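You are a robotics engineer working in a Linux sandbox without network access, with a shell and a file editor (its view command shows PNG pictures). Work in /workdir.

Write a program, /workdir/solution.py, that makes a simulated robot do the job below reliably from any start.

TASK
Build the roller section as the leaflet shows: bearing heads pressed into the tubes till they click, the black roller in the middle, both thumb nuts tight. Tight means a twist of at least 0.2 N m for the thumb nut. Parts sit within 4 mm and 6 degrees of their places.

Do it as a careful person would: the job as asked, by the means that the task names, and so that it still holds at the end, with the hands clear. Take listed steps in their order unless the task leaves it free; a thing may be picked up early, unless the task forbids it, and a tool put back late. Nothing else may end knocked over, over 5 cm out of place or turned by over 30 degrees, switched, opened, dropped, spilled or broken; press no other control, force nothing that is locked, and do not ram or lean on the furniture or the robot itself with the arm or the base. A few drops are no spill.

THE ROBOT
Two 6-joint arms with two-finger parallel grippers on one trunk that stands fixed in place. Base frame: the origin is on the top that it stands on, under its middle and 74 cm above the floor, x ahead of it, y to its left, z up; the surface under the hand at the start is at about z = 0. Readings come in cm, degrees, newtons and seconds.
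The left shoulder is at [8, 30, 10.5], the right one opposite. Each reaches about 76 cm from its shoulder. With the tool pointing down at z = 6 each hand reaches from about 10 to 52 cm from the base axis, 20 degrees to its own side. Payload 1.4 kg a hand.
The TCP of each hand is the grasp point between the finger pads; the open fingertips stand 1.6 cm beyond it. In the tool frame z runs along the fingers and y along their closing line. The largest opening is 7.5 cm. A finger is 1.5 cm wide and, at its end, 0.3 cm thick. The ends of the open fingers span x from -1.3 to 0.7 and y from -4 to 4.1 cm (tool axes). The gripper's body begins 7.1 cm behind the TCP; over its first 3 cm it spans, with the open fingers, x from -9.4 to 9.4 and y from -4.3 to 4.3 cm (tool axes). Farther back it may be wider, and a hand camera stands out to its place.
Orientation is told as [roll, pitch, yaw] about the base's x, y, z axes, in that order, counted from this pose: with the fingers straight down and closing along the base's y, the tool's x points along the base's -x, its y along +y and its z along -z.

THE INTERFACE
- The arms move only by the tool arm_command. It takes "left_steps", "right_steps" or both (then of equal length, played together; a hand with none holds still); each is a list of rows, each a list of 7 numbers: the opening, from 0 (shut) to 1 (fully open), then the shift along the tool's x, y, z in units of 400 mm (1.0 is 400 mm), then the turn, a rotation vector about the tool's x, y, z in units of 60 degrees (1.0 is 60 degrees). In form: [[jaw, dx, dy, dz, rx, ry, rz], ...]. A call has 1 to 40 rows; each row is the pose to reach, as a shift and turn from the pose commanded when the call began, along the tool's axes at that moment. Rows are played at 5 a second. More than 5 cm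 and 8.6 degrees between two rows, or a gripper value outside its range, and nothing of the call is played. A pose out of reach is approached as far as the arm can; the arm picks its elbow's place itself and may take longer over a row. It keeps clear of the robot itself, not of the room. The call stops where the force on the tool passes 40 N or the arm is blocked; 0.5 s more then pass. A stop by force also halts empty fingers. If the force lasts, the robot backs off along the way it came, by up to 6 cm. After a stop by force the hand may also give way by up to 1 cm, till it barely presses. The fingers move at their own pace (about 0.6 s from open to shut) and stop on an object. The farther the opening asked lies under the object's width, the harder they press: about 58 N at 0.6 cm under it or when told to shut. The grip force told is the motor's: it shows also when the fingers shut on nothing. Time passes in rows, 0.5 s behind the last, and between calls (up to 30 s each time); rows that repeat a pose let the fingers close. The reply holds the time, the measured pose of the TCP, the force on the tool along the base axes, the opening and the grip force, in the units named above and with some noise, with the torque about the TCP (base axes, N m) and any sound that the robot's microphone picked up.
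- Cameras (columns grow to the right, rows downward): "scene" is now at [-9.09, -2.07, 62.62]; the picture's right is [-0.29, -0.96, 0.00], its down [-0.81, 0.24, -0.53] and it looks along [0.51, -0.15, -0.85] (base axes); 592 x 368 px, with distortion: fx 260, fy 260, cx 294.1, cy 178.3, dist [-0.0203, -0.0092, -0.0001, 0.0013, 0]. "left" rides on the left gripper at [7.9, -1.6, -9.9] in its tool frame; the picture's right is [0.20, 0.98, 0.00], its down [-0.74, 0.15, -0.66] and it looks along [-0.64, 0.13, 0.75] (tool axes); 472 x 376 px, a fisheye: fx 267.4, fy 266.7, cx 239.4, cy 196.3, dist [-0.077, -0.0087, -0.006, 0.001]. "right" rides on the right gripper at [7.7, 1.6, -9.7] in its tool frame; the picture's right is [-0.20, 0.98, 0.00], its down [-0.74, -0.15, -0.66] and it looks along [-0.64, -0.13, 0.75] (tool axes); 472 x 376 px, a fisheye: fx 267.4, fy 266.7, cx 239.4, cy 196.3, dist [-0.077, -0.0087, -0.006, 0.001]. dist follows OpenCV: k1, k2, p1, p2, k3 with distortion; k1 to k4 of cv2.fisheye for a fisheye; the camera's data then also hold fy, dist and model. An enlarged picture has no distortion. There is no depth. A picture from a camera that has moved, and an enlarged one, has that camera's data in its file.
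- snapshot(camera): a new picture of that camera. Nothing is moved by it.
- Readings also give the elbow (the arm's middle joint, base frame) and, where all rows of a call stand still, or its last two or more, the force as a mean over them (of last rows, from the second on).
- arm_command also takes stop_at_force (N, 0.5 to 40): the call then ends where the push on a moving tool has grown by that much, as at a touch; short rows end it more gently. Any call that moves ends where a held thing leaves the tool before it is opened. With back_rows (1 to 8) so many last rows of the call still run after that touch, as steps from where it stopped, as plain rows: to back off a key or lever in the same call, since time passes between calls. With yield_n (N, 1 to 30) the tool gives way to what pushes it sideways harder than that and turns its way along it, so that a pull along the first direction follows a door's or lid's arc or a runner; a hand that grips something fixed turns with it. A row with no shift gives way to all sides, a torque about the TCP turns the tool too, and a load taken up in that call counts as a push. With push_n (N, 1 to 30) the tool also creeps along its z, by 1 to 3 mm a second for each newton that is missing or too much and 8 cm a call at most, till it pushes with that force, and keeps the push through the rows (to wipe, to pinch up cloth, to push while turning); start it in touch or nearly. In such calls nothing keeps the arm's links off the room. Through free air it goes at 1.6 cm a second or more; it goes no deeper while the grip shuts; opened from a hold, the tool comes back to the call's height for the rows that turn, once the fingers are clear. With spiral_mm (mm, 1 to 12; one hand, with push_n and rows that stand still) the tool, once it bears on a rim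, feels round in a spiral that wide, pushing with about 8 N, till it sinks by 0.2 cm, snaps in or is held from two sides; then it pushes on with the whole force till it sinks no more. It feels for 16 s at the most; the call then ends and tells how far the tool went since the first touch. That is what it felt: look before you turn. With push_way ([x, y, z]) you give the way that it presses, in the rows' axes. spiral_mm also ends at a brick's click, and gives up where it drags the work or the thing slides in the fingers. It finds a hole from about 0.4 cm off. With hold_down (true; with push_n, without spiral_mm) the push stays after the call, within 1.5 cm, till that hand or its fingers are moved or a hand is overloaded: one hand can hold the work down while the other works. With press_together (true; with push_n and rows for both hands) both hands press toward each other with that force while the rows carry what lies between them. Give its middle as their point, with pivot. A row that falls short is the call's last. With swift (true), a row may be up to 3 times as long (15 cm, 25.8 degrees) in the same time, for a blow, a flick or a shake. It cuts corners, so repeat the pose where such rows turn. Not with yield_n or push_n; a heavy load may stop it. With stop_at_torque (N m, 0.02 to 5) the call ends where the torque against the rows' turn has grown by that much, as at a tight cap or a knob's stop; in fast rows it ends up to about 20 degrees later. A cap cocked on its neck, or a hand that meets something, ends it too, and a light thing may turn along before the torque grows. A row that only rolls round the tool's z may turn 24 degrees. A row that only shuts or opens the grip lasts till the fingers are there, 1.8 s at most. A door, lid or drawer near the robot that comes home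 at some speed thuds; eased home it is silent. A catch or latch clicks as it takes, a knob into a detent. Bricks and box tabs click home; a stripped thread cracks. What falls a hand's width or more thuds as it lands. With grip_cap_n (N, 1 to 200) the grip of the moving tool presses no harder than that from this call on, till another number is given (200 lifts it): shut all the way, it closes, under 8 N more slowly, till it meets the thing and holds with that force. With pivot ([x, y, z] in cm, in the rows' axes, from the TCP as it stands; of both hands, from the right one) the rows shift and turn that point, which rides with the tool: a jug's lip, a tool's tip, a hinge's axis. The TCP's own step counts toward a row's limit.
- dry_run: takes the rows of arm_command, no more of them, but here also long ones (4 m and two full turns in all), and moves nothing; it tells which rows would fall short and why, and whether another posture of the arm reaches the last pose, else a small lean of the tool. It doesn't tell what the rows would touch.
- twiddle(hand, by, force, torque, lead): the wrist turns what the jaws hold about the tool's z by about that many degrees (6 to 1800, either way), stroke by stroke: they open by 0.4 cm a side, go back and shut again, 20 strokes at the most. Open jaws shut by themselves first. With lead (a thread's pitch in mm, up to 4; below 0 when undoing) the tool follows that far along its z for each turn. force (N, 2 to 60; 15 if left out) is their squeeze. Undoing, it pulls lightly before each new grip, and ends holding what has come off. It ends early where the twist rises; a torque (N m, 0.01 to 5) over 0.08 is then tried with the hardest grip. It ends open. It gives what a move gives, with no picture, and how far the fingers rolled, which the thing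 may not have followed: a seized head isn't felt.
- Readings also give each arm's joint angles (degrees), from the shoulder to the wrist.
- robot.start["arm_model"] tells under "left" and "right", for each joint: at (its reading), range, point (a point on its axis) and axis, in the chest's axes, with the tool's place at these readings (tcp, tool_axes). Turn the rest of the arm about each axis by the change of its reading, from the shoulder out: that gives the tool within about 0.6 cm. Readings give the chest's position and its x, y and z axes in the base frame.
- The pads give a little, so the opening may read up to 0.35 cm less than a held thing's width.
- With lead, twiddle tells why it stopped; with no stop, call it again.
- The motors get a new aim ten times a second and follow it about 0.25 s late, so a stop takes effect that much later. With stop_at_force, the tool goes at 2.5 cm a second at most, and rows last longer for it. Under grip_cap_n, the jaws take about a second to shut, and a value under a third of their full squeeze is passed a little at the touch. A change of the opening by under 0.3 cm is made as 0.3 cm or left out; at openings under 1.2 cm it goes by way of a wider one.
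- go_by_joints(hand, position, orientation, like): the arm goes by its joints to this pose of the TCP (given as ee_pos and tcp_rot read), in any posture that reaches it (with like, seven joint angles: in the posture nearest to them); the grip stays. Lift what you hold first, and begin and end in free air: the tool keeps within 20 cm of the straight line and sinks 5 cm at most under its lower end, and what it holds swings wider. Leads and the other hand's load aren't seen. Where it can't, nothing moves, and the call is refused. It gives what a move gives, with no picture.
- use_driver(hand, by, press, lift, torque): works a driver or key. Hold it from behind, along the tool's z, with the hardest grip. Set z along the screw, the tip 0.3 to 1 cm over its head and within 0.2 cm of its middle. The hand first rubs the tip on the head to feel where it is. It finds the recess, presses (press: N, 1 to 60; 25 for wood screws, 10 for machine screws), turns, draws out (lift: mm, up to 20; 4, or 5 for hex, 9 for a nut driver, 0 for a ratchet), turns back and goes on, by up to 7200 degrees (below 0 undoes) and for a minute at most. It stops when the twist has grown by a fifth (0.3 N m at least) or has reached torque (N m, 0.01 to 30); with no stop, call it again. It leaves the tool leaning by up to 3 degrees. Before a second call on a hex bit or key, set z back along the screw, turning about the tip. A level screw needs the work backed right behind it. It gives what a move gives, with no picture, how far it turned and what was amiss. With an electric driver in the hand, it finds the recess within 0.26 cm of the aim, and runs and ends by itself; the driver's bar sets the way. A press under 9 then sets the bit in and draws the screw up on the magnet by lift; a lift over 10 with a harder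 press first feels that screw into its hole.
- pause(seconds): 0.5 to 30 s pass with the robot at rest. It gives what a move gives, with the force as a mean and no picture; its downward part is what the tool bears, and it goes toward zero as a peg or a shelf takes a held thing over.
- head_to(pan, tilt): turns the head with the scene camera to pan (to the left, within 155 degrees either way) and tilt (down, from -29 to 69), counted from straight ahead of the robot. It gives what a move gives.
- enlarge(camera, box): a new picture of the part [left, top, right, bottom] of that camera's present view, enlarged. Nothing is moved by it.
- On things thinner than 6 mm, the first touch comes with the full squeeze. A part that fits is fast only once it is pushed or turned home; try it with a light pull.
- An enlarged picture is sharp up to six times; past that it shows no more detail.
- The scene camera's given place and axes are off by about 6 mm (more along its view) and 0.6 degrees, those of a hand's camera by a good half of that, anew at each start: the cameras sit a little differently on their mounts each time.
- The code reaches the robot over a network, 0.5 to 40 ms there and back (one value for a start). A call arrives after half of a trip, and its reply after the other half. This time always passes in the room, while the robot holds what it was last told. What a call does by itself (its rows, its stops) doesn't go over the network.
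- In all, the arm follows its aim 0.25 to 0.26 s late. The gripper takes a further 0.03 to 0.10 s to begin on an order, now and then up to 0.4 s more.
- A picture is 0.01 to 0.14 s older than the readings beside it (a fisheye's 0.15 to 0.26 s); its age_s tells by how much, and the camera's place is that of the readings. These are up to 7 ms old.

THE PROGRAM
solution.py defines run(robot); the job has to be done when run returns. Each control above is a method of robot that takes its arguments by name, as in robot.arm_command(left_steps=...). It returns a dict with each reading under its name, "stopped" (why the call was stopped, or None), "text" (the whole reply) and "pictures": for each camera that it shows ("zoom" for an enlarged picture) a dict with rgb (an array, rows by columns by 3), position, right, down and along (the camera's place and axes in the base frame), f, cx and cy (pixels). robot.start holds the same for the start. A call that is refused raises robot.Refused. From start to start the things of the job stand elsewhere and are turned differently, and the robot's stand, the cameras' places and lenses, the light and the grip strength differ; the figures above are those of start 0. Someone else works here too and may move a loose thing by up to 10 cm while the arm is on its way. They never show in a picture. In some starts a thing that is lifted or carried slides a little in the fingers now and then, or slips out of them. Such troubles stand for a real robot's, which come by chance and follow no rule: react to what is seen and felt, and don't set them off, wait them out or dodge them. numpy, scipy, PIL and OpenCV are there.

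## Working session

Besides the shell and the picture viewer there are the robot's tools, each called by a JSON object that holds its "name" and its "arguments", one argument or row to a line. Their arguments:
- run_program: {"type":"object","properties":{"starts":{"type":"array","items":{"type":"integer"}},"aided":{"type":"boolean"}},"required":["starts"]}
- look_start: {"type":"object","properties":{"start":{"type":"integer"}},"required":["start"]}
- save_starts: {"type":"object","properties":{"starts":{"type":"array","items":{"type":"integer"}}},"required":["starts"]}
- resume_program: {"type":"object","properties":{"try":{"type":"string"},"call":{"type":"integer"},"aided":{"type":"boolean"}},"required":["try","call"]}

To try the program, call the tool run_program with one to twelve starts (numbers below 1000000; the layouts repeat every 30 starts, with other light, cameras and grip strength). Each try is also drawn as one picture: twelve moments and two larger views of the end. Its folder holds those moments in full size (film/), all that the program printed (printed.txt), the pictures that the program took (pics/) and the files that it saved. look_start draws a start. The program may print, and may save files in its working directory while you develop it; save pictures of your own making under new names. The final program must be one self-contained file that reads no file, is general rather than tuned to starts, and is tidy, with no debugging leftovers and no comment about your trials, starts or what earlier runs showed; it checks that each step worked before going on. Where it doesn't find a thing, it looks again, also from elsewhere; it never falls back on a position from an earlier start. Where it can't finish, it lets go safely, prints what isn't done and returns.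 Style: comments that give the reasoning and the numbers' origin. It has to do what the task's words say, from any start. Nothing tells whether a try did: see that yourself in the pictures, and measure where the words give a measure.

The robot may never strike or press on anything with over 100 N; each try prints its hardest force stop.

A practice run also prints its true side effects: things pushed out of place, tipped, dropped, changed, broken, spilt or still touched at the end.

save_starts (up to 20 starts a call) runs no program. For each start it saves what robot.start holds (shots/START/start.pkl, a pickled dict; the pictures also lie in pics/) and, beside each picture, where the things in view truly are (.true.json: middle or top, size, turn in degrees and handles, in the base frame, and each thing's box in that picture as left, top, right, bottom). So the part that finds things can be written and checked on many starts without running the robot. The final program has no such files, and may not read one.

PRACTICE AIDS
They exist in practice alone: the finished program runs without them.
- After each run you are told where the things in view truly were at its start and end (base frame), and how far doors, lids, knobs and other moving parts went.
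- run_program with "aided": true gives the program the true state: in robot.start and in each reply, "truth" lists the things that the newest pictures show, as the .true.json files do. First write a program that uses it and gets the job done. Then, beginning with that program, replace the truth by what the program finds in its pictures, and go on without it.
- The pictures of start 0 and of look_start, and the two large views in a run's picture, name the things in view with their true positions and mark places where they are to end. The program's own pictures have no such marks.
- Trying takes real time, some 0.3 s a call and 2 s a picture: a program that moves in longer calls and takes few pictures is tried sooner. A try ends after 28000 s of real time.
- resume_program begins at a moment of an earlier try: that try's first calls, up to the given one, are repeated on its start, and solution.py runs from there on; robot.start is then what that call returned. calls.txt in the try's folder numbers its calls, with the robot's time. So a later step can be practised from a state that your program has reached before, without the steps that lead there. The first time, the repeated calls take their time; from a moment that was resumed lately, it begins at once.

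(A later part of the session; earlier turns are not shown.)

```bash
cd /workdir; cat src/p8*.py
```

```text
# ---------------------------------------------------------------- picking and placing

STAND_OFF = 5       # a hand stops this far before a grasp, looks, and then comes straight
LEEWAY = 1.2        # the fingers open at least this much wider than a thing
PAD_GIVE = .15      # the opening reads about this much less than a held thing's width
PADS_MIDDLE = .05   # the open fingers' ends span y from -4 to 4.1
LIFT = STUD_TOP - WALL_TOP + .5     # frees a part even from a stud
DEAD_END = 25       # the cost of a rest from which no grasp leads on at once; it may still be a step on the way


def backed(tool, by):
    return tool @ pose(-by * Z)


def squared(shape, grip):
    """A thing's pose in the tool frame once the pads have turned it flat against them and centred it."""
    facing = np.round(grip[1, :3]) if shape is GUIDE else unit(grip[1, :3] * (X + Y))
    grip = pose(turn=np.cross(grip[:3, :3] @ facing, Y)) @ grip
    return shifted(grip, (PADS_MIDDLE - grip[1, 3]) * Y)


def strain(q, slack):
    """How awkward postures are: best are joints in mid range and an elbow that is not stretched."""
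    cost = (4 * np.maximum(1 - slack / (15 * DEG), 0) + (q[..., 4] / .9) ** 2 + (q[..., 5] / 2.2) ** 2
            + np.maximum(-q[..., 2] / .3 - 1.5, 0))
    return np.where(slack > 4 * DEG, cost, np.inf)


class Goal:
    """Poses, any of which will do for a thing, and the arms that may bring it there from `lift` above.

    `drawback(arm, q, tools)` is a further cost of doing the work in some postures.
    """

    def __init__(self, poses, arms, lift, drawback=None, in_the_way=(), costs=0):
        self.poses, self.arms, self.lift = poses.reshape(-1, 4, 4), arms, lift
        self.drawback, self.in_the_way = drawback, list(in_the_way)
        self.costs = np.broadcast_to(costs, poses.shape[:-2]).ravel()


class Hands(Cell):
    """Getting things into a hand with a grasp that suits what is to be done, and putting them down."""

    def rate(self, arm, thing, goal, grasps=None, spare=.1):
        """For each grasp, the cost of the best of the goal's poses that leaves the hand room to spare, and that pose."""
        grasps = grasps or thing.kind.grasps
        tools = goal.poses[:, None] @ grasps.poses
        q = arm.true.backward(tools)
        costs = np.full(q.shape[:2], np.inf)
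        rows, columns = np.nonzero(arm.true.slack(q) > 4 * DEG)
        if len(rows):
            tools, q = tools[rows, columns], q[rows, columns]
            back, above = (arm.true.backward(T) for T in (backed(tools, STAND_OFF), shifted(tools, goal.lift * Z)))
            cost = strain(q, np.min([arm.true.slack(each) for each in (q, back, above)], 0)) + goal.costs[rows]
            cost += arm.dislike(q) + (goal.drawback(arm, q, tools) if goal.drawback else 0)
            best = np.argsort(cost)[:min(3500, np.isfinite(cost).sum())]
            obstacles = self.surroundings(arm.held, thing) + goal.in_the_way
            least_room = spare - min(.15 * self.setbacks, .6)   # a finger that brushes something is better than giving up
            for width in set(grasps.widths):
                some, room = best[grasps.widths[columns[best]] == width], 1.2
                for postures, wider in ((q, LEEWAY), (back, LEEWAY), (q, 0)):
                    room = np.minimum(room, arm.room(postures[some], obstacles, width + wider, far=1.2))
                    some, room = some[room > least_room], room[room > least_room]
                costs[rows[some], columns[some]] = cost[some] + 3 * (1.2 - room) ** 2
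        return costs.min(0) + grasps.costs, goal.poses[costs.argmin(0)]

    def rate_held(self, arm, goal):
        grasp = Grasps([inverse(arm.grip)], [arm.held_width + PAD_GIVE], [0])
        costs, poses = self.rate(arm, arm.held, goal, grasp)
        return costs[0], poses[0]

    def lying(self, thing, T=None):
        return Goal((thing.T if T is None else T) @ thing.kind.turns, self.arms, 3)

    def move(self, arm, tool):
        self.travel(arm, arm.true.backward(tool))

    # Looking closely.

    def locate(self, view, thing, cov):
        """Correct a thing's pose by a hand's view, if that shows it; a round thing keeps its turn about its axis."""
        sight = self.sight(view, thing, cov)
        twins = [other for other in self.all_of(thing.shape) if other is not thing]
        if not sight.clear or any(norm(twin.T[:3, 3] - sight.T[:3, 3]) < 1.5 for twin in twins):
            return False
        thing.T = sight.T if thing.shape is GUIDE else nearest_turn(sight.T, thing.T)
        holder = self.holder(thing)
        if holder:
            holder.grip = inverse(holder.tool()) @ thing.T
        return True

    def check_grip(self, arm, view=None):
        """See how a thing sits in the fingers: square to the pads, but perhaps slid or turned between them."""
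        thing = arm.held
        if arm.has_lost():
            raise Setback(f'the {thing.name} has left the fingers')
        arm.grip, lever = squared(thing.shape, arm.grip), np.eye(6)
        thing.T = arm.tool() @ arm.grip
        lever[:3, 3:] = np.cross(np.eye(3), arm.tool()[:3, 3] - thing.T[:3, 3])     # it turns about the pads
        self.locate(view or self.close_up(arm, thing.skin()), thing,
                    lever @ spread((.5, .08, .5), (.7, 8, .7), arm.tool()) @ lever.T)

    def find_again(self, thing):
        """Look from above for a thing that is not where it was; someone may have moved it by 10 cm."""
        self.lose(thing)
        found = self.look_around(thing.shape, [thing.middle()])
        if not found:
            self.decoys.append(thing)
            raise Setback(f'the {thing.name} is not where it was seen')
        self.things[self.things.index(found)], thing.T = thing, found.T

    def in_stock(self, *shapes):
        """The known parts of some shapes; if there are none, all of the top is searched."""
        for shape in shapes:
            if not self.all_of(*shapes) and shape in self.missing:
                for arm in self.arms:
                    self.free(arm)
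                self.take_stock()
                if not self.all_of(shape) and not self.look_around(shape, LOOKOUTS):
                    self.decoys = []        # one of them may have been the real thing after all
                    self.find_missing(self.survey(), [shape], SURE - .2)
        if not self.all_of(*shapes):
            raise Setback(f'no {KINDS[shapes[0]].name} is in sight')
        return self.all_of(*shapes)

    # Single moves.

    def widest(self, arm, tool, width, thing):
        """The widest opening that leaves the fingers room."""
        q, obstacles = arm.true.backward(tool[None]), self.obstacles(arm, thing)
        openings = np.minimum(width + np.array([2.4, 1.8, LEEWAY]), OPEN)
        return openings[np.argmax([arm.room(q, obstacles, opening, far=.6)[0] for opening in openings])]

    def take(self, arm, thing, grasp, width):
        """From the stand-off, close the fingers on a thing."""
        tool = thing.T @ grasp
        arm.opening = self.widest(arm, tool, width, thing)
        arm.slide(backed(tool, 2.8))
        arm.settle(backed(tool, 2.8), within=.25, tries=2)
        arm.slide(tool, .15)
        arm.settle(tool, within=.15, tries=3, upright=1)
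        arm.jaws(0)
        note('  took', thing.name, arm.width(), width, gap(arm.tool(), tool)[:3])
        if abs(arm.width() + PAD_GIVE - width) > .4:
            self.let_go(arm, thing, width)
            raise arm.failure(f'the fingers missed the {thing.name}')
        arm.held, arm.held_width, arm.grip = thing, arm.width(), squared(thing.shape, inverse(arm.tool()) @ thing.T)

    def let_go(self, arm, thing, width=None):
        """Open and draw back along the fingers."""
        arm.held = None
        arm.relax()
        arm.jaws(self.widest(arm, arm.tool(), width or arm.held_width + PAD_GIVE, thing))
        arm.draw_off(-STAND_OFF * arm.tool()[:3, 2])

    def pick(self, arm, thing, uses):
        """Pick a thing up with the grasp that is best now and, by the costs `uses`, later.

        If it lies too far from where it was thought to be, the hand stays empty and its pose is corrected.
        """
        costs, poses = self.rate(arm, thing, self.lying(thing))
        best = np.argmin(costs + uses)
        grasp = thing.kind.grasps.only([best])
        thing.T = planned = poses[best]
        note('pick', arm.hand, thing.name, thing.middle(), costs[best], uses[best], grasp.poses[0][:3, 3], grasp.poses[0][:3, 2])
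        arm.opening = min(grasp.widths[0] + 3.5, OPEN)
        self.move(arm, backed(planned @ grasp.poses[0], STAND_OFF))
        large = thing.shape.size > 10       # a survey tells the turn of a large thing well, but not where it ends
        if not self.locate(self.close_up(arm, thing.skin()), thing,
                           spread((.7, .7, 1.3), 4, thing.T) if large else spread(.7, 10)):
            return self.find_again(thing)
        moved = norm(thing.skin() - carry(planned, thing.shape.skin)).max()
        if moved < .5 or moved < 2 and self.rate(arm, thing, Goal(thing.T, [arm], 3), grasp)[0][0] < costs[best] + 2.5:
            self.take(arm, thing, grasp.poses[0], grasp.widths[0])
            arm.draw_off(LIFT * Z, .15)
            self.check_grip(arm)

    def hover(self, arm, goal):
        """Carry what a hand holds to above the goal's best pose, and return that pose."""
        cost, T = self.rate_held(arm, goal)
        if np.isinf(cost):
            raise Setback(f'the {arm.held.name} cannot be set down as it is held')
        note('hover', arm.hand, arm.held.name, cost, T[:3, 3], T[:3, 2], (T @ inverse(arm.grip))[:3, 2])
        self.move(arm, shifted(T, goal.lift * Z) @ inverse(arm.grip))
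        return T

    def lower(self, arm, goal):
        """Set what a hand holds down on the top or in a cradle, and keep hold of it."""
        T = self.hover(arm, goal)
        self.check_grip(arm)
        ends = carry(arm.grip, arm.held.shape.ends)
        arm.slide(shifted(T, 1.2 * Z) @ inverse(arm.grip), .15)
        arm.settle(shifted(T, .8 * Z) @ inverse(arm.grip), ends, within=.2, tries=3)
        arm.slide(shifted(T, -.25 * Z) @ inverse(arm.grip), .1)       # the top's height is known to about that

    def put_down(self, arm, goal):
        self.lower(arm, goal)
        self.let_go(arm, arm.held)

    def plan_meeting(self, giver, taker, uses):
        """The giver's posture, and the taker's grasp and width, for passing a thing over; None if there is none."""
        thing = giver.held
        grasps, turns = thing.kind.grasps, thing.kind.turns
        choices = RANDOM.permutation(np.argwhere(np.tile(np.isfinite(uses), (len(turns), 1))))[:900]
        holds, widths = turns[choices[:, 0]] @ grasps.poses[choices[:, 1]], grasps.widths[choices[:, 1]]
        fist, room = Cloud(giver.true.hand_balls(giver.width() + LEEWAY / 2)), np.ones(len(holds))
        for i, (hold, width) in enumerate(zip(holds, widths)):
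            balls = taker.true.hand_balls(width + LEEWAY / 2)
            room[i] = min((fist.distance(carry(giver.grip @ hold, balls[:, :3])) - balls[:, 3]).min(), 1)
        costs = uses[choices[:, 1]] + 4 * (1 - room) ** 2
        keep = np.flatnonzero(room > .25)[np.argsort(costs[room > .25])][:200]
        # The hands meet between the arms, high enough to be clear of all that stands on the top.
        first = RANDOM.uniform(*(giver.true.limits + (15 * DEG, -15 * DEG)).T, (150000, 6))
        tools = giver.true.forward(first)
        near = (np.abs(tools[:, :3, 3] - (27, 0, 19)) < (10, 10, 4)).all(1) & (tools[:, 2, 2] < .2)
        first, tools = first[near][:500], tools[near][:500]
        second = taker.true.backward(tools[:, None] @ giver.grip @ holds[keep])
        total = strain(first, giver.true.slack(first))[:, None] + strain(second, taker.true.slack(second)) + costs[keep]
        obstacles = self.surroundings(thing)
        for i, j in zip(*np.unravel_index(np.argsort(total, None)[:min(150, np.isfinite(total).sum())], total.shape)):
            mine, theirs = (np.array([q, arm.true.backward(backed(arm.true.forward(q), STAND_OFF))])
                            for arm, q in ((giver, first[i]), (taker, second[i, j])))
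            links = giver.limbs(first[i], 0)[1:]
            if (min(giver.true.slack(mine).min(), taker.true.slack(theirs).min()) > 8 * DEG
                    and giver.room(mine, obstacles, None, thing.shape, giver.grip).min() > 2
                    and taker.room(theirs, obstacles + links, widths[keep[j]]).min() > 1.8):
                note('hand over', giver.hand, thing.name, total[i, j], room[keep[j]], first[i] / DEG, second[i, j] / DEG, holds[keep[j]][:3, 3], holds[keep[j]][:3, 2])
                return first[i], holds[keep[j]], widths[keep[j]]
        return None

    def hand_over(self, giver, uses):
        """Pass a thing to the other hand in the air, if that can take it with a grasp of finite `uses`."""
        thing, taker = giver.held, self.other(giver)
        meeting = self.plan_meeting(giver, taker, uses)
        if meeting is None:
            return False
        q, hold, width = meeting
        self.travel(giver, q)
        self.check_grip(giver)
        giver.busy, taker.opening = True, min(width + 3.5, OPEN)
        self.move(taker, backed(thing.T @ hold, STAND_OFF))
        self.locate(self.close_up(taker, thing.skin()), thing, spread(.4, 2))
        self.take(taker, thing, hold, width)
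        giver.busy, giver.held = False, None
        taker.push(0 * Z)       # it takes up the weight
        self.let_go(giver, thing)
        self.check_grip(taker)
        return True

    # Choosing the moves.

    def spots(self, radii, count, room=TUBE_RADIUS + 1):
        """Bare places on the top, best those at the given distances from the left and right arms' feet."""
        spots = self.bare[self.bare[:, 3] > room, :3]
        for thing in self.things + self.fixtures:
            if not self.holder(thing):
                spots = spots[thing.distance(spots + Z) > room]
        costs = sum((norm(spots - arm.true.foot[:3, 3]) - radius) ** 2 for arm, radius in zip(self.arms, radii))
        chosen = []
        for spot in spots[np.argsort(costs)]:
            if len(chosen) < count and all(norm(spot - other) > 3.5 for other in chosen):
                chosen.append(spot)
        return chosen

    def rests(self, thing, uses=None):
        """Where to put a thing down so that it can be picked up for a use, given by its costs by arm and grasp."""
        others = self.surroundings(thing)

        def vacant(T):
            skin = carry(T, thing.shape.skin)
            return all(other.distance(skin).min() > (-.4 if other in self.all_of(BOARD) else .8) for other in others)

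        places = [(resting(thing.shape, way, spot, 0), cost) for spot in self.spots((33, 33), 7)
                  for ways, cost in thing.kind.rests for way in ways]
        places = [(T, cost) for T, cost in places if vacant(T)]
        if thing.shape in STEEL + BLACK:
            for cradle in [board.T @ T for board in self.all_of(BOARD) for T in board.cradles]:
                for flip in FLIPS:
                    places += [(T, 0) for T in cradle @ flip @ pose(np.outer((0, -1.5, 1.5), Z)) if vacant(T)][:1]
        if not places:
            raise Setback(f'there is no place to put the {thing.name}')
        # It will lie a little off, so the next grasp is planned with more room.
        costs = [cost + min([DEAD_END] + [(self.rate(arm, thing, self.lying(thing, T), spare=.35)[0] + use).min()
                                          for arm, use in (uses or {}).items()]) for T, cost in places]
        return Goal(np.array([T for T, _ in places])[:, None] @ thing.kind.turns, self.arms, 3, costs=np.c_[costs])

    def free(self, arm):
        if arm.held:
            self.put_down(arm, self.rests(arm.held))

    def regrasp(self, holder, uses):
        """Bring a held thing nearer to a use, by way of the other hand or of the top."""
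        thing, other = holder.held, self.other(holder)
        rest = self.rests(thing, uses)
        cost = self.rate_held(holder, rest)[0]
        if other in uses and not other.held and cost > uses[other].min() + 12 and self.hand_over(holder, uses[other]):
            return
        if np.isfinite(cost):
            return self.put_down(holder, rest)
        self.free(other)
        if not self.hand_over(holder, self.rate(other, thing, rest)[0]):
            raise Setback(f'the {thing.name} cannot be turned')

    def fetch(self, thing, goal, pick=True):
        """Get a thing into a hand that can bring it to the goal, and return that arm.

        Without `pick` it is only made to lie so that one grasp serves both ends.
        """
        costs = {arm: self.rate(arm, thing, goal)[0] for arm in goal.arms}
        least = np.min(list(costs.values()))
        if np.isinf(least):
            raise Setback(f'no hand can bring the {thing.name} to its place')
        for limit in least + np.arange(3, 9, .5):       # the longer it takes, the poorer a grasp will do
            uses = {arm: np.where(cost < limit, cost, np.inf) for arm, cost in costs.items()}
            holder = self.holder(thing)
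            if holder:
                if holder in uses and self.rate_held(holder, goal)[0] < limit + 1:
                    return holder
                self.regrasp(holder, uses)
                continue
            picks = {arm: self.rate(arm, thing, self.lying(thing))[0] for arm in self.arms}
            if np.isinf(list(picks.values())).all():
                self.find_again(thing)      # seen from close by it may lie otherwise, or be something else
                raise Setback(f'no hand can get at the {thing.name}')
            if all(np.isinf(picks[arm] + use).all() for arm, use in uses.items()):
                rest = self.rests(thing, uses)
                if rest.costs.min() >= DEAD_END:
                    continue
                uses = {arm: np.minimum(self.rate(arm, thing, rest)[0], 40) for arm in self.arms}
            elif not pick:
                return None
            arm = min(uses, key=lambda arm: (picks[arm] + uses[arm]).min())
            if arm.held:
                self.free(arm)
            else:
                self.pick(arm, thing, uses[arm])
        raise Setback(f'the {thing.name} could not be fetched')

    def handiest(self, shape, goal):
        """The loose thing of a shape that is in a hand, or else easiest to bring to a goal."""
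        things = self.in_stock(shape)
        uses = {arm: np.minimum(self.rate(arm, things[0], goal)[0], 30) for arm in goal.arms}
        return min(things, key=lambda thing: -1 if self.holder(thing) else min(
            (self.rate(arm, thing, self.lying(thing))[0] + use).min() for arm, use in uses.items()))

    def withdraw(self):
        """After a setback, take the hands out of whatever they are in, the upper one first."""
        for arm in sorted(self.arms, key=lambda arm: -arm.tool()[2, 3]):
            arm.busy = arm.aim_sure = False
            if arm.held and arm.has_lost():
                self.lose(arm.held)
                arm.held = None
            arm.relax()
            with suppress(Setback):     # if one hand is stuck, the other may make room for it
                if arm.held:
                    arm.draw_off(LIFT * Z)
                elif arm.room(arm.q()[None], self.obstacles(arm))[0] < 2:
                    arm.jaws(max(arm.opening, arm.width() + LEEWAY * (arm.opening == 0)))
                    arm.draw_off(-STAND_OFF * arm.tool()[:3, 2])
```

```bash
cd /workdir; cat src/p6*.py
```

```text
# ---------------------------------------------------------------- driving an arm

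# Each joint acts as a spring toward its aim; the force readings give the stiffness (N m per radian).
STIFFNESS = np.array([80, 80, 80, 10, 10, 10])
# How far a joint comes to rest behind its aim, unloaded and per N m that it bears, and how much that scatters.
FRICTION, LOAD_FRICTION = np.array([[.35, .1, .45, .45, .55, .6], [0, .27, .12, .5, .7, 0]]) * DEG
SCATTER = .13 * DEG
# How far a link trails its motor, and how far it sags per N m.
PLAY, SAG = np.array([[.17, .03, .01, .04, .06, .06], [0, .08, 0, .45, .55, 0]]) * DEG
HAND_WEIGHT, HAND_MIDDLE = 10, (-4.4, 0, -10)
# What is unknown about an arm, as standard deviations: the joints' zeros, the foot's place and tilt, and the
# camera's place and turn on its mount.
ARM_DOUBT = np.r_[np.array([.7, .7, .6, 3.5, 2, 3.5]) * DEG, 1.4, .6, .5, np.array([.3, 1.1, .01]) * DEG,
                  .35, .35, .7, np.full(3, .3 * DEG)]
BERTH = 4.5     # the robot's own guard keeps about this much farther from its feet and long links than they reach
DETOURS = np.array([(0, 0, z) for z in (3, 6, 9, 13, 20)] + [(x, 0, z) for x in (-6, 6) for z in (3, 8)])
ROUND_FRAME = np.array([(x * (FRAME_END + 3), y * (WALL_OUT + 1), 12) for x in (-1, 1) for y in (-1, 1)])
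JOINT_SETS = (np.arange(64)[:, None] >> np.arange(6)) % 2


class Cloud:
    """Balls as an obstacle."""

    def __init__(self, balls):
        self.balls = balls

    def bounds(self):
        return (self.balls[:, :3] - self.balls[:, 3:]).min(0), (self.balls[:, :3] + self.balls[:, 3:]).max(0)

    def distance(self, points):
        parts = np.array_split(points, 1 + len(points) // 5000)     # to spare memory
        return np.concatenate([(cdist(part, self.balls[:, :3]) - self.balls[:, 3]).min(1) for part in parts])

    def leeway(self, eyes, points):
        """For each eye, by how much its lines of sight to some points miss the balls."""
        centres, least = self.balls[:, :3] - eyes[:, None], np.inf
        for way in points[:, None, None] - eyes[:, None]:
            along = np.clip(np.sum(centres * way, -1) / norm(way) ** 2, 0, 1)
            least = np.minimum(least, (norm(along[..., None] * way - centres) - self.balls[:, 3]).min(1))
        return least


class Limb(Cloud):
    """A part of the other arm."""


class Arm:
    """One arm, driven by its true joint angles: its errors, friction and load are allowed for here."""

    def __init__(self, cell, hand):
        self.cell, self.hand = cell, hand
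        self.side = 1 if hand == 'left' else -1
        self.read = Chain(cell.reply, hand)
        self.lens = Lens(cell.reply['pictures'][hand])
        self.set_errors(0 * ARM_DOUBT)
        self.motors = self.aim = self.read.backward(Chain.tool_reading(cell.reply, hand))
        self.aim_sure = False
        self.way = np.zeros(6)          # the side of its play on which each motor stands, -1 to 1
        self.trim = np.zeros(6)         # the part of the load that is not accounted for, as an angle
        self.opening = OPEN
        self.calibrated = False
        self.shunned = []               # postures that it has failed to get to or to work in
        self.busy = False               # holding something for the other hand to work on
        self.held, self.held_width, self.grip = None, 0, np.eye(4)

    def set_errors(self, errors):
        self.errors, self.true = errors, copy.copy(self.read)
        self.true.foot = nudged(self.read.foot, errors[6:12])
        self.true.mount = self.read.mount @ pose(errors[12:15], errors[15:])
        self.true.limits = self.read.limits + errors[:6, None]

    def sense(self):
        motors = self.read.backward(Chain.tool_reading(self.cell.reply, self.hand))
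        self.motors, self.way = motors, np.clip(self.way + (motors - self.motors) / PLAY, -1, 1)
        if self.held:
            self.held.T = self.tool() @ self.grip

    def load(self, q):
        """Joint torques that bear what the hand holds."""
        if self.held is None:
            return 0 * q
        return self.true.torques(q, carry(self.grip, self.held.shape.middle[None])[0], self.held.kind.weight * Z)

    def burden(self, q):
        """Joint torques that bear the hand with its load; the robot itself allows for the hand alone."""
        return self.true.torques(q, HAND_MIDDLE, HAND_WEIGHT * Z) + self.load(q)

    def bend(self, q, way):
        """True joint angles less read ones."""
        return self.errors[:6] - way * PLAY - SAG * self.burden(q)

    def q(self):
        return self.motors + self.bend(self.motors + self.errors[:6], self.way)

    def tool(self):
        return self.true.forward(self.q())

    def camera(self):
        return self.tool() @ self.true.mount

    def width(self):
        return self.cell.reply[self.hand + '_grip_width']

    def has_lost(self):
        return self.width() < self.held_width - .5

    def balls(self):
        return self.true.balls(self.q(), self.width())

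    def limbs(self, q, width):
        """The arm as the other one has to see it: the fingers, the palm, the wrist, and the long links."""
        parts = np.split(self.true.balls(q, width), np.cumsum([2 * len(FINGER), len(PALM) + len(self.true.stalk), 4]))
        return [Limb(part) for part in parts[:3]] + [Limb(parts[3] + (0, 0, 0, BERTH))]

    def dislike(self, q):
        """A cost of postures near the shunned ones, so that the next plan differs."""
        return sum((5 * np.exp(-(norm((q - bad) * (1, 1, 1, 1, 1, .5)) / .6) ** 2) for bad in self.shunned), 0 * q[..., 0])

    def failure(self, why):
        self.shunned.append(self.q())
        return Setback(why)

    def friction(self, q):
        return FRICTION + LOAD_FRICTION * np.abs(self.burden(q))

    def aims(self, path, force, point=0 * Z):
        """The aims under which the arm follows a finely sampled path, and the joints' ways along it.

        On the way, a point of the tool frame is to exert a force.
        """
        ways = [self.way]
        for step in np.diff(path, axis=0):
            ways.append(np.clip(ways[-1] + step / (.06 * DEG), -1, 1))
        ways = np.array(ways)
        pull = ways * self.friction(path) + self.trim + (self.load(path) + self.true.torques(path, point, force)) / STIFFNESS
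        return path - self.bend(path, ways) + pull, ways

    def within_limits(self, aims):
        return np.clip(aims, *(self.read.limits + (.3 * DEG, -.3 * DEG)).T)

    def command(self, aims, swift=False):
        """Play one row for each aim; returns why the arm stopped early, if it did."""
        aims = self.within_limits(aims)
        for part in np.split(aims, range(40, len(aims), 40)):
            steps = inverse(self.read.forward(self.aim)) @ self.read.forward(part)
            rows = np.c_[np.full(len(part), self.opening / OPEN), steps[:, :3, 3] / 40, rotvec(steps[:, :3, :3]) / (60 * DEG)]
            reply = self.cell.call('arm_command', swift=swift, **{self.hand + '_steps': rows.tolist()})
            self.aim = part[-1]
            stop = reply['stopped'] or ('fell short' if 'as far as the arm can' in reply['text'] else None)
            if stop:
                self.cell.recover_aims()
                self.shunned += [self.aim + self.errors[:6]] * (stop == 'fell short')
                return stop
        return None

    def recover_aim(self, reply):
        """Estimate the aim from readings at rest: the force read is the joints' pull toward their aims."""
        force = reply.get(self.hand + '_mean force', reply[self.hand + '_contact_force'])
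        pull = self.read.torques(self.motors, 0 * Z, np.array(force), np.array(reply[self.hand + '_moment']))
        self.aim, self.aim_sure = self.motors - pull / STIFFNESS, False

    def renew_aim(self):
        """Make the aim exactly known again, by the one call that takes an absolute pose. Only in free air."""
        aim = self.within_limits(self.aim)
        T = self.read.forward(aim)
        like = np.insert((aim * self.read.signs + STRETCHED) / DEG, 2, 0)
        turn = Rotation.from_matrix(T[:3, :3] * (-1, 1, -1)).as_euler('xyz', degrees=True)
        try:
            self.cell.call('go_by_joints', hand=self.hand, position=T[:3, 3].tolist(), orientation=turn.tolist(),
                           like=like.tolist())
            self.aim, self.aim_sure = aim, True
        except Setback:
            pass        # the estimate serves till the next chance

    def drive(self, aims, pace=1.):
        """Go through aims, easing in and out; pace 1 is 4.5 cm or 8 degrees a row."""
        aims = refined(np.vstack([self.aim, aims]))
        steps = gap(*(self.read.forward(part) for part in (aims[1:], aims[:-1])))
        effort = np.r_[0, np.cumsum(np.maximum(norm(steps[:, :3]) / 4.5, norm(steps[:, 3:]) / (8 * DEG)) + 1e-9)]
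        count = int(np.ceil(effort[-1] / pace + 1.3))
        speeds = np.minimum(np.minimum(np.arange(1, count + 1) * .5, np.arange(count, 0, -1) * .37), 1)
        marks = np.r_[np.cumsum(speeds) / speeds.sum(), 1] * effort[-1]
        stop = self.command(np.stack([np.interp(marks, effort, column) for column in aims.T], 1), swift=pace > 1)
        if stop:
            raise Setback(f'the {self.hand} arm stopped: {stop}')

    def follow(self, path, pace=1., force=0 * Z):
        """Go through true joint angles."""
        aims, ways = self.aims(refined(path), force)
        self.drive(aims, pace)
        self.way = np.where(np.abs(path - path[-1]).max(0) > 2 * DEG, ways[-1], self.way)
        self.sense()

    def line(self, goals):
        """True joint angles along straight lines through one or more tool poses."""
        stops, legs = [self.tool(), *goals.reshape(-1, 4, 4)], []
        for start, goal in zip(stops, stops[1:]):
            step = gap(goal, start)
            count = int(max(norm(step[:3]) / .5, norm(step[3:]) / (2 * DEG))) + 2
            legs.append(nudged(start, np.outer(np.linspace(0, 1, count), step)))
        return self.true.backward(np.vstack(legs))

    def slide(self, goals, pace=.3):
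        path = self.line(goals)
        if self.true.slack(path).min() < -DEG:
            raise Setback(f'the {self.hand} arm does not reach')
        self.follow(path, pace)

    def draw_off(self, by, pace=.2):
        """Shift the hand straight, as far of the way as the arm reaches."""
        path = self.line(shifted(self.tool(), by))
        path = path[np.logical_and.accumulate(self.true.slack(path) > -DEG)]
        if len(path) > 1:
            self.follow(path, pace)

    def settle(self, goal, points=np.zeros((1, 3)), within=.07, tries=6, upright=.4):
        """Bring some points of the tool frame to where the goal has them; returns the miss in cm.

        Each joint that moves adds its scatter, so as few as serve are moved. The others' aims are put in the
        middle of their friction, where they stay still. Height counts by the factor `upright`.
        """
        def miss(q):
            T = self.true.forward(q)
            apart = (carry(goal, points) - carry(T, points)) * (1, 1, upright) / np.sqrt(len(points))
            return np.r_[apart.ravel(), 3.5 * gap(goal, T)[3:]]

        urge = np.zeros(6)
        for attempt in range(tries + 1):
            q, before = self.q(), self.motors
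            error = miss(q)
            note('   settle', norm(error), gap(goal, self.tool())[:3])
            if norm(error) < within or attempt == tries or not norm(error) < 4:
                return norm(error)
            effects = -slopes(miss, q) * JOINT_SETS[1:, None]
            steps = np.linalg.solve(np.swapaxes(effects, 1, 2) @ effects + np.eye(6), (error @ effects)[..., None])
            left = ((error - (effects @ steps)[..., 0]) ** 2).sum(1) + .6 * SCATTER ** 2 * (effects ** 2).sum((1, 2))
            step = steps[left.argmin(), :, 0]
            way = np.sign(step)
            urge = np.where(urge * way > 0, urge, 0)
            step += np.abs(way) * (way - self.way) * PLAY
            pull = way * self.friction(q) + self.load(q) / STIFFNESS
            aim = before + step + pull + self.trim + urge - way * SCATTER
            stop = self.command(np.array([aim, aim]))
            if stop:
                raise Setback(f'the {self.hand} arm stopped: {stop}')
            moved = way * (self.motors - before) > .08 * DEG
            self.trim += moved * .4 * (aim - self.motors - pull - self.trim)
            urge = np.where(moved, urge / 2, urge + way * .17 * DEG)

    def jaws(self, opening):
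        self.opening = float(np.clip(opening, 0, OPEN))
        self.command(np.array([self.aim] * 2))

    def relax(self):
        """Stop pushing, so that the hand stays where it is when its fingers open."""
        self.trim = 0 * self.trim
        with suppress(Setback):     # after a stop it no longer pushes either
            self.drive(self.motors[None], .5)

    def push(self, force, point=0 * Z):
        """Aim so that a point of the tool frame exerts a force where it is; returns why the arm stopped, if it did."""
        aim = self.aims(self.q()[None], force, point)[0][0]
        return self.command(self.aim + np.outer((.35, .7, 1, 1), aim - self.aim))

    def room(self, q, obstacles, width=None, held=None, grip=None, far=3., top=True):
        """For each posture, the least distance from the arm and what it carries to the obstacles and the top."""
        if not len(q):
            return np.zeros(0)
        balls = self.true.balls(q, self.width() if width is None else width)[:, :-3]    # the shoulder stays put
        fingers, hand = 2 * len(FINGER), len(self.true.hand_balls(0))
        balls[:, fingers:, 3] += .4         # all but the fingers is known less well
        links = slice(hand + 4, balls.shape[1])
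        if held is not None:
            skin = carry(self.true.forward(q) @ grip, held.skin[::1 + len(held.skin) // 150])
            balls = np.hstack([balls, np.dstack([skin, np.full(skin.shape[:2], .1)])])
        room = np.full(len(q), float(far))
        if top:
            some = balls[:, np.r_[:fingers:3, fingers:hand, links.stop:balls.shape[1]:3]]
            local = carry(inverse(self.true.frames(q)[1]), some[..., :3])
            to_upper_arm = norm(local - np.clip(local, -3, 22) * Z) - some[..., 3] - BERTH - 1
            room = np.min([room, (balls[..., 2] - balls[..., 3]).min(1), to_upper_arm.min(1)], 0)
        for obstacle in obstacles:
            low, high = obstacle.bounds()
            radii = balls[..., 3].copy()
            radii[:, links] += BERTH * isinstance(obstacle, Limb)
            reach = radii[..., None] + far
            rows, columns = np.nonzero(((balls[..., :3] > low - reach) & (balls[..., :3] < high + reach)).all(-1))
            if len(rows):
                np.minimum.at(room, rows, obstacle.distance(balls[rows, columns, :3]) - radii[rows, columns])
        return room

    def route(self, goal, margin=2.):
        """A path to a posture that keeps a margin, or near its ends as much as they leave.

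        Random postures are joined into a road map; only the legs of the shortest way are tested.
        """
        obstacles = self.cell.obstacles(self)
        load = (self.held.shape, self.grip) if self.held else (None, None)

        def room(q):
            return self.room(q, obstacles, None, *load, far=margin + .1)

        nodes = ends = np.array([self.q(), goal])
        tools, allowed, growth = self.true.forward(ends), room(ends) - .25, min(.09 * margin ** 2, .4)

        def clear(q):
            away = norm(self.true.forward(q)[:, None, :3, 3] - tools[:, :3, 3])
            return room(q) > np.minimum((allowed + growth * np.maximum(away - 1, 0)).min(1), margin)

        def passable(a, b):
            fine = refined(nodes[[a, b]], 1.5 * DEG)
            return all(clear(part).all() for part in (fine[3::6], fine) if len(part))

        # The plain detours rise from the direct way, or swing the waist before or after the other joints.
        direct = self.true.forward(np.linspace(*ends, 5))
        direct[:, 2, 3] = np.linspace(*tools[:, 2, 3], 5)
        detours = shifted(direct, DETOURS[:, None])
        if self.held:
            corners = carry(self.cell.frame.T, ROUND_FRAME)
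            detours = np.vstack([detours, shifted(direct, corners[:, None] - direct[:, :3, 3])])
        risen = self.true.backward(detours)
        swung = np.dstack([risen[:, ::-4, :1], risen[:, ::4, 1:]])
        tested = {}
        for scatter in (0, .1, .2, .3, .45, .6, .8, 1.1):
            # Random ones lift the hand more often than not: the shoulder and elbow turn back.
            noise = RANDOM.normal(size=(40, 6)) * (.4, .4, .4, .7, .6, .6) + (0, -.4, -.3, 0, 0, 0)
            vias = ends[0] + RANDOM.beta(.3, .3, (40, 1)) * (ends[1] - ends[0]) + scatter * noise
            vias = vias if scatter else np.vstack([*risen, *swung])
            vias = np.clip(vias[np.isfinite(vias).all(1)], *(self.true.limits + (5 * DEG, -5 * DEG)).T)
            nodes = np.vstack([nodes, vias[clear(vias)]])
            costs = (cdist(nodes, nodes) + .4) ** 2     # long legs are seldom free, so short ones come first
            if self.held:
                costs *= 1 + np.mean([self.cell.hazard(self.held, self.true.forward(q)[..., :3, 3])
                                      for q in np.linspace(nodes, nodes[:, None], 7)], 0)
            for leg, free in tested.items():
                costs[leg] = costs[leg[::-1]] = costs[leg] if free else np.inf
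            for _ in range(80):
                before, stops = dijkstra(costs, indices=1, return_predecessors=True)[1], [0]
                while before[stops[-1]] >= 0:
                    stops.append(before[stops[-1]])
                if stops[-1] != 1:
                    break
                for leg in zip(stops, stops[1:]):
                    if leg not in tested:
                        tested[leg] = passable(*leg)
                    if not tested[leg]:
                        costs[leg] = costs[leg[::-1]] = np.inf
                        break
                else:
                    return nodes[stops]
        if margin < 1:
            self.shunned.append(goal)
            raise Setback(f'no free way for the {self.hand} arm')
        return self.route(goal, .6 * margin)

    def travel(self, goal, margin=2.):
        if not self.aim_sure:
            self.renew_aim()
        self.trim = 0 * self.trim
        self.follow(self.route(goal, margin), .7 if self.held else 1.)

    def park(self):
        """Swing out sideways, clear of the scene camera's view; a loaded hand stays over the top."""
        goal = np.array([(10 if self.held else 105) * self.side, 15, -5, 62, 0, 0]) * DEG
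        if norm(self.q() - goal) > 10 * DEG:
            self.travel(goal, 3.)


def refined(path, step=.5 * DEG):
    """A path through joint angles with further points, so that no joint moves more than a step between two."""
    legs = [np.linspace(a, b, int(np.abs(b - a).max() / step) + 2)[1:] for a, b in zip(path, path[1:])]
    return np.vstack([path[:1], *legs])
```

```bash
cd /workdir; cat src/p0*.py src/p1*.py src/p2*.py
```

```text
"""Build the roller section with two arms.

Lengths are in cm, angles in radians, forces in N. A pose is a 4 x 4 matrix in the base frame.
"""
import copy
from contextlib import suppress

import cv2
import numpy as np
from scipy.optimize import least_squares
from scipy.sparse.csgraph import dijkstra
from scipy.spatial.distance import cdist
from scipy.spatial.transform import Rotation

DEG = np.pi / 180
X, Y, Z = np.eye(3)
RANDOM = np.random.default_rng(0)


class Setback(Exception):
    """A step did not go as planned; it is tried anew from what is seen then."""


# ---------------------------------------------------------------- poses

def pose(place=(0, 0, 0), turn=(0, 0, 0)):
    """Poses from places and rotation vectors; both may be arrays of them."""
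    place, turn = np.broadcast_arrays(np.asarray(place, float), np.asarray(turn, float))
    out = np.zeros(place.shape[:-1] + (4, 4))
    out[..., :3, :3] = Rotation.from_rotvec(turn.reshape(-1, 3).copy()).as_matrix().reshape(turn.shape + (3,))
    out[..., :3, 3] = place
    out[..., 3, 3] = 1
    return out


def spin(axis, angles):
    return pose(turn=np.multiply.outer(angles, axis))


def inverse(T):
    return np.linalg.inv(T)


def carry(T, points):
    """Points (n x 3) given in the frame T, in the outer frame; T may be an array of poses."""
    return points @ np.swapaxes(T[..., :3, :3], -1, -2) + T[..., None, :3, 3]


def rotvec(R):
    return Rotation.from_matrix(R.reshape(-1, 3, 3)).as_rotvec().reshape(R.shape[:-2] + (3,))


def nudged(T, step):
    """T shifted by step[:3] and turned about its own origin by step[3:], in the outer axes."""
    out = pose(turn=step[..., 3:]) @ T
    out[..., :3, 3] = T[..., :3, 3] + step[..., :3]
    return out


def gap(T, base):
    """The step that nudges base to T."""
    turn = rotvec(T[..., :3, :3] @ np.swapaxes(base[..., :3, :3], -1, -2))
    return np.concatenate([T[..., :3, 3] - base[..., :3, 3], turn], -1)


def shifted(T, by):
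    return pose(by) @ T


def norm(v):
    return np.sqrt(np.einsum('...i,...i', v, v))


def unit(v):
    return v / (norm(v)[..., None] + 1e-12)


def angle(a, b):
    return np.arccos(np.clip(np.sum(unit(a) * unit(b), -1), -1, 1))


def pointed(T, direction):
    """T turned the shortest way so that its z axis lies along direction."""
    axis = np.cross(T[:3, 2], direction) + 1e-9 * T[:3, 0]
    return nudged(T, np.r_[0, 0, 0, unit(axis) * angle(T[:3, 2], direction)])


def nearest_turn(T, like):
    """T turned about its own z axis so that it is most like another pose."""
    return shifted(pointed(like, T[:3, 2]), T[:3, 3] - like[:3, 3])


def spread(shift, degrees, axes=None):
    """Covariance of a pose from its standard deviations, along the axes of the pose `axes` if given."""
    cov = np.diag(np.r_[np.broadcast_to(shift, 3), np.broadcast_to(degrees, 3) * DEG] ** 2)
    both = np.kron(np.eye(2), np.eye(3) if axes is None else axes[:3, :3])
    return both @ cov @ both.T


def slopes(function, at, step=1e-4):
    """Jacobian by differences; the derivatives run along the last axis."""
    base = function(at)
    return np.stack([(function(at + step * e) - base) / step for e in np.eye(len(at))], -1)


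# ---------------------------------------------------------------- shapes

def box(xs, ys, zs, tint=None):
    low, high = np.array([xs, ys, zs], float).T
    return (low + high) / 2, (high - low) / 2, False, tint


def rod(radius, zs, tint=None, at=(0, 0)):
    return np.r_[at, np.mean(zs)], np.array([radius, radius, (zs[1] - zs[0]) / 2]), True, tint


def circle(count):
    turns = (np.arange(count) + .5) * 2 * np.pi / count
    return np.c_[np.cos(turns), np.sin(turns), np.zeros(count)]


def between(a, b, pitch):
    """Points about `pitch` apart on a line, leaving out its ends."""
    a, b = np.asarray(a, float), np.asarray(b, float)
    count = max(1, int(round(norm(b - a) / pitch)))
    return a + np.outer((np.arange(count) + .5) / count, b - a)


def box_lines(centre, half):
    return [(centre + half * (a * p + b * q - r), centre + half * (a * p + b * q + r))
            for p, q, r in ((X, Y, Z), (Y, Z, X), (Z, X, Y)) for a in (-1, 1) for b in (-1, 1)]


class Shape:
    """Boxes and upright rods, with the edges that show in a picture: lines, rings and the rods' outlines.

    A ring is (radius, z) about the shape's z axis. Edges are sampled `pitch` apart.
    """

    def __init__(self, solids, rings=(), lines=(), pitch=.5):
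        self.solids, self.rings, self.lines, self.pitch = list(solids), list(rings), list(lines), pitch
        self.centres, self.halves, self.round = (np.array([s[i] for s in solids]) for i in range(3))
        points, ways = [np.zeros((0, 3))], [np.zeros((0, 3))]
        for radius, z in rings:
            out = circle(int(2 * np.pi * radius / pitch) + 4)
            points.append(radius * out + z * Z)
            ways.append(np.cross(Z, out))
        for a, b in lines:
            points.append(between(a, b, pitch))
            ways.append(np.tile(unit(np.subtract(b, a)), (len(points[-1]), 1)))
        self.points, self.ways = np.vstack(points), np.vstack(ways)
        patches = [self._surface(*solid[:3]) for solid in solids]
        self.skin = np.vstack(patches)
        self.tints = np.repeat([solid[3] for solid in solids], [len(p) for p in patches])
        self.low, self.high = (self.centres - self.halves).min(0), (self.centres + self.halves).max(0)
        self.middle, self.size = (self.low + self.high) / 2, norm(self.high - self.low)
        self.ends = np.array([self.low, self.high]) * Z

    def _surface(self, centre, half, is_round):
        pitch = 2 * self.pitch
        if is_round:
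            out = half[0] * circle(int(2 * np.pi * half[0] / pitch) + 3)
            rims = [out + z for z in between(-half * Z, half * Z, pitch)]
            return centre + np.vstack(rims + [.85 * out + side * half * Z for side in (-1, 1)])
        faces = [side * half * r + a + between(-half * q, half * q, pitch)
                 for p, q, r in ((X, Y, Z), (Y, Z, X), (Z, X, Y)) for side in (-1, 1)
                 for a in between(-half * p, half * p, pitch)]
        return centre + np.vstack(faces)

    def distance(self, points):
        """Signed distance of points, given in the shape's frame."""
        best = np.inf
        for centre, half, is_round, _ in self.solids:
            d = np.abs(points - centre)
            if is_round:
                d = np.stack([np.hypot(d[..., 0], d[..., 1]), d[..., 2]], -1) - half[1:]
            else:
                d = d - half
            best = np.minimum(best, norm(np.maximum(d, 0)) + np.minimum(d.max(-1), 0))
        return best

    def hides(self, eye, points, shrink=.02):
        """Whether the shape stands between the eye and each point."""
        start, half = eye - self.centres, np.maximum(self.halves - shrink, .01)
        way = (points - eye)[:, None] + 1e-9
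        ends = (np.stack([-half, half])[:, None] - start) / way
        enter, leave = ends.min(0).max(-1), ends.max(0).min(-1)
        a, b = (way[..., :2] ** 2).sum(-1), (way[..., :2] * start[:, :2]).sum(-1)
        root = np.sqrt(np.maximum(b * b - a * ((start[:, :2] ** 2).sum(-1) - half[:, 0] ** 2), 0))
        enter = np.where(self.round, np.maximum(enter, (-b - root) / a), enter)
        leave = np.where(self.round, np.minimum(leave, (-b + root) / a), leave)
        return (np.maximum(enter, 0) < np.minimum(leave, 1)).any(1)

    def outline(self, eye):
        """Points and directions of the edges that the shape itself does not hide from the eye."""
        points, ways = [self.points], [self.ways]
        for centre, half in zip(self.centres[self.round], self.halves[self.round]):
            toward = (eye - centre) * (X + Y)
            if norm(toward) > 1.5 * half[0]:
                near = half[0] / norm(toward)
                for side in (-1, 1):
                    foot = centre + half[0] * (near * unit(toward)
                                               + side * np.sqrt(1 - near ** 2) * np.cross(Z, unit(toward)))
                    points.append(between(foot - half * Z, foot + half * Z, self.pitch))
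                    ways.append(np.tile(Z, (len(points[-1]), 1)))
        points, ways = np.vstack(points), np.vstack(ways)
        keep = ~self.hides(eye, points) & (np.abs(np.sum(ways * unit(points - eye), 1)) < .95)
        return points[keep], ways[keep]


class Assembly:
    """Shapes at fixed poses, which serve together as one shape."""

    def __init__(self, parts):
        self.parts = [(shape, T, inverse(T)) for shape, T in parts]
        self.points = np.vstack([carry(T, shape.points) for shape, T, _ in self.parts])
        self.skin = np.vstack([carry(T, shape.skin) for shape, T, _ in self.parts])
        self.tints = np.concatenate([shape.tints for shape, *_ in self.parts])
        self.low, self.high = (f(np.vstack([self.points, self.skin]), 0) for f in (np.min, np.max))
        self.middle, self.size = (self.low + self.high) / 2, norm(self.high - self.low)

    def distance(self, points):
        return np.min([shape.distance(carry(back, points)) for shape, _, back in self.parts], 0)

    def hides(self, eye, points, shrink=.02):
        return np.any([shape.hides(carry(back, eye[None])[0], carry(back, points), shrink)
                       for shape, _, back in self.parts], 0)

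    def outline(self, eye):
        edges = [(T, *shape.outline(carry(back, eye[None])[0])) for shape, T, back in self.parts]
        points = np.vstack([carry(T, points) for T, points, _ in edges])
        keep = ~self.hides(eye, points)
        return points[keep], np.vstack([ways @ T[:3, :3].T for T, _, ways in edges])[keep]


# The kit's measures, taken from enlarged pictures of its parts.
# Frame: x runs along its walls; it is the same when turned by half a turn.
WALL_TOP, WALL_IN, WALL_OUT, FRAME_END, FEET, PLATE = 5., 7.4, 9., 11.25, .28, .8
NOTCH_PITCH, NOTCH_HALF, NOTCH_FLOOR, NOTCH_BEVEL = 7.5, .55, 3.6, .3
STUD, STUD_TOP, PIN_TOP = np.array([3.75, -8.2, 0]), 8.7, 6.45


def frame_shape():
    profile = [(-FRAME_END, FEET), (-FRAME_END, WALL_TOP)]
    for middle in NOTCH_PITCH * np.arange(-1, 2):
        flank = [(NOTCH_HALF + NOTCH_BEVEL, WALL_TOP), (NOTCH_HALF, WALL_TOP - NOTCH_BEVEL), (NOTCH_HALF, NOTCH_FLOOR)]
        profile += [(middle - x, z) for x, z in flank] + [(middle + x, z) for x, z in flank[::-1]]
    profile += [(FRAME_END, WALL_TOP), (FRAME_END, FEET)]
    length = (-FRAME_END, FRAME_END)
    solids, lines = [box(length, (-WALL_OUT, WALL_OUT), (FEET, PLATE), 'plain')], []
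    for side in (-1, 1):
        across = sorted((side * WALL_IN, side * WALL_OUT))
        solids.append(box(length, across, (FEET, NOTCH_FLOOR), 'plain'))
        for middle in NOTCH_PITCH * np.arange(-1.5, 2):
            ends = middle + np.array([-1, 1]) * (NOTCH_PITCH / 2 - NOTCH_HALF)
            solids.append(box(np.clip(ends, *length), across, (NOTCH_FLOOR, WALL_TOP - NOTCH_BEVEL)))
            ends -= np.array([-1, 1]) * NOTCH_BEVEL
            solids.append(box(np.clip(ends, *length), across, (WALL_TOP - NOTCH_BEVEL, WALL_TOP), 'plain'))
        solids.append(rod(.28, (WALL_TOP, STUD_TOP), at=side * STUD[:2]))
        solids.append(rod(.3, (WALL_TOP, PIN_TOP - .2), at=side * STUD[:2] * (-1, 1)))
        for y in across:
            lines += [((a[0], y, a[1]), (b[0], y, b[1])) for a, b in zip(profile, profile[1:])]
        lines += [((x, across[0], z), (x, across[1], z)) for x, z in profile[1:-1]]
        lines += [((-FRAME_END, side * y, z), (FRAME_END, side * y, z)) for y, z in ((WALL_OUT, FEET), (WALL_IN, PLATE))]
        lines += [((side * FRAME_END, -y, z), (side * FRAME_END, y, z)) for y, z in ((WALL_OUT, FEET), (WALL_IN, PLATE))]
    return Shape(solids, lines=lines, pitch=.8)


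FRAME = frame_shape()
# Head: z runs from the plug to the axle, from the face of the flange that meets the tube.
PLUG, FLANGE, HUB_TOP, AXLE_TOP, AXLE_RADIUS = 1.4, .35, .8, 2.45, .5
HEAD_RODS = [(2.5, (0, FLANGE), 'blue'), (1.2, (FLANGE, HUB_TOP - .1), None), (AXLE_RADIUS, (HUB_TOP - .1, AXLE_TOP - .1), None)]
HEAD_RINGS = [(2.5, 0), (2.5, FLANGE), (1.65, FLANGE + .06), (1.2, HUB_TOP - .1), (.4, AXLE_TOP)]
HEAD = Shape([rod(*part) for part in HEAD_RODS] + [rod(2.24, (.2 - PLUG, 0), 'blue'), rod(2., (-PLUG, .2 - PLUG))],
             rings=HEAD_RINGS + [(2.02, -PLUG)], pitch=.35)
TUBE_RADIUS, TUBE_END = 2.5, 6.5


def roller_shape(tint, heads):
    """A tube with no head, with one at its +z end, or with two."""
    solids, rings = [rod(TUBE_RADIUS, (-TUBE_END, TUBE_END), tint)], []
    for end in (1, -1)[:heads]:
        solids += [rod(radius, np.sort(end * (TUBE_END + np.array(zs))), tint) for radius, zs, tint in HEAD_RODS]
        rings += [(radius, end * (TUBE_END + z)) for radius, z in HEAD_RINGS]
    for end in (1, -1)[heads:]:
        rings += [(TUBE_RADIUS, end * TUBE_END), (2.28, end * TUBE_END)]
    return Shape(solids, rings, pitch=.45)


STEEL, BLACK = ([roller_shape(tint, heads) for heads in range(3)] for tint in ('pale', 'dark'))
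# Guide: z runs along it, x along its two holes.
GUIDE_HALF = np.array([1.2, .9, 11.25])
GUIDE = Shape([box(*np.outer(GUIDE_HALF, (-1, 1)), 'yellow')], lines=box_lines(np.zeros(3), GUIDE_HALF) + [
    (centre + .35 * a[[2, 0, 1]], centre + .35 * b[[2, 0, 1]])
    for centre in (x * X + z * Z for x in (-1.2, 1.2) for z in (-3.75, 3.75))
    for a, b in zip(circle(10), np.roll(circle(10), 1, 0))])
# Nut: z runs from its collar to its knurled head, from the collar's face.
NUT_RADIUS, NUT_COLLAR, NUT_TOP = 1.31, .7, 1.8
NUT = Shape([rod(NUT_RADIUS, (NUT_COLLAR, NUT_TOP), 'dim'), rod(.69, (0, NUT_COLLAR), 'dim')],
            rings=[(NUT_RADIUS, NUT_COLLAR), (NUT_RADIUS, NUT_TOP), (.69, 0), (.34, 0), (.34, NUT_TOP)], pitch=.25)
# The end of a stud that stands out of its guide, from its tip. Only its outline tells; the thread's ridges all look alike.
STUD_END = Shape([rod(.28, (-1.1, -.15))], pitch=.05)
BOARD_TOP = 1.2
BOARD = Shape([box((-13, 13), (-13.5, 13.5), (0, BOARD_TOP), 'plain')],
              lines=box_lines(BOARD_TOP / 2 * Z, np.array([13, 13.5, BOARD_TOP / 2])), pitch=1.5)
# The leaflet, an A3 sheet on a board that leans back; the survey shows its lowest strip.
LEAFLET_LEAN = 28.5
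LEAFLET_FOOT = Shape([box((0, .3), (-21.3, 21.3), (0, 8), 'pale')], pitch=1., lines=[
    (-21.3 * Y, 21.3 * Y), *((y * Y, y * Y + 8 * Z) for y in (-21.3, 21.3))])
LEAFLET = Shape([box((-.3, 15), (-21.6, 21.6), (-8, 30))], pitch=9)
BLOCK = Shape([rod(2.5, (0, 2.4), 'plain')], rings=[(2.5, 0), (2.5, 2.4), (1.3, 2.4)])
```

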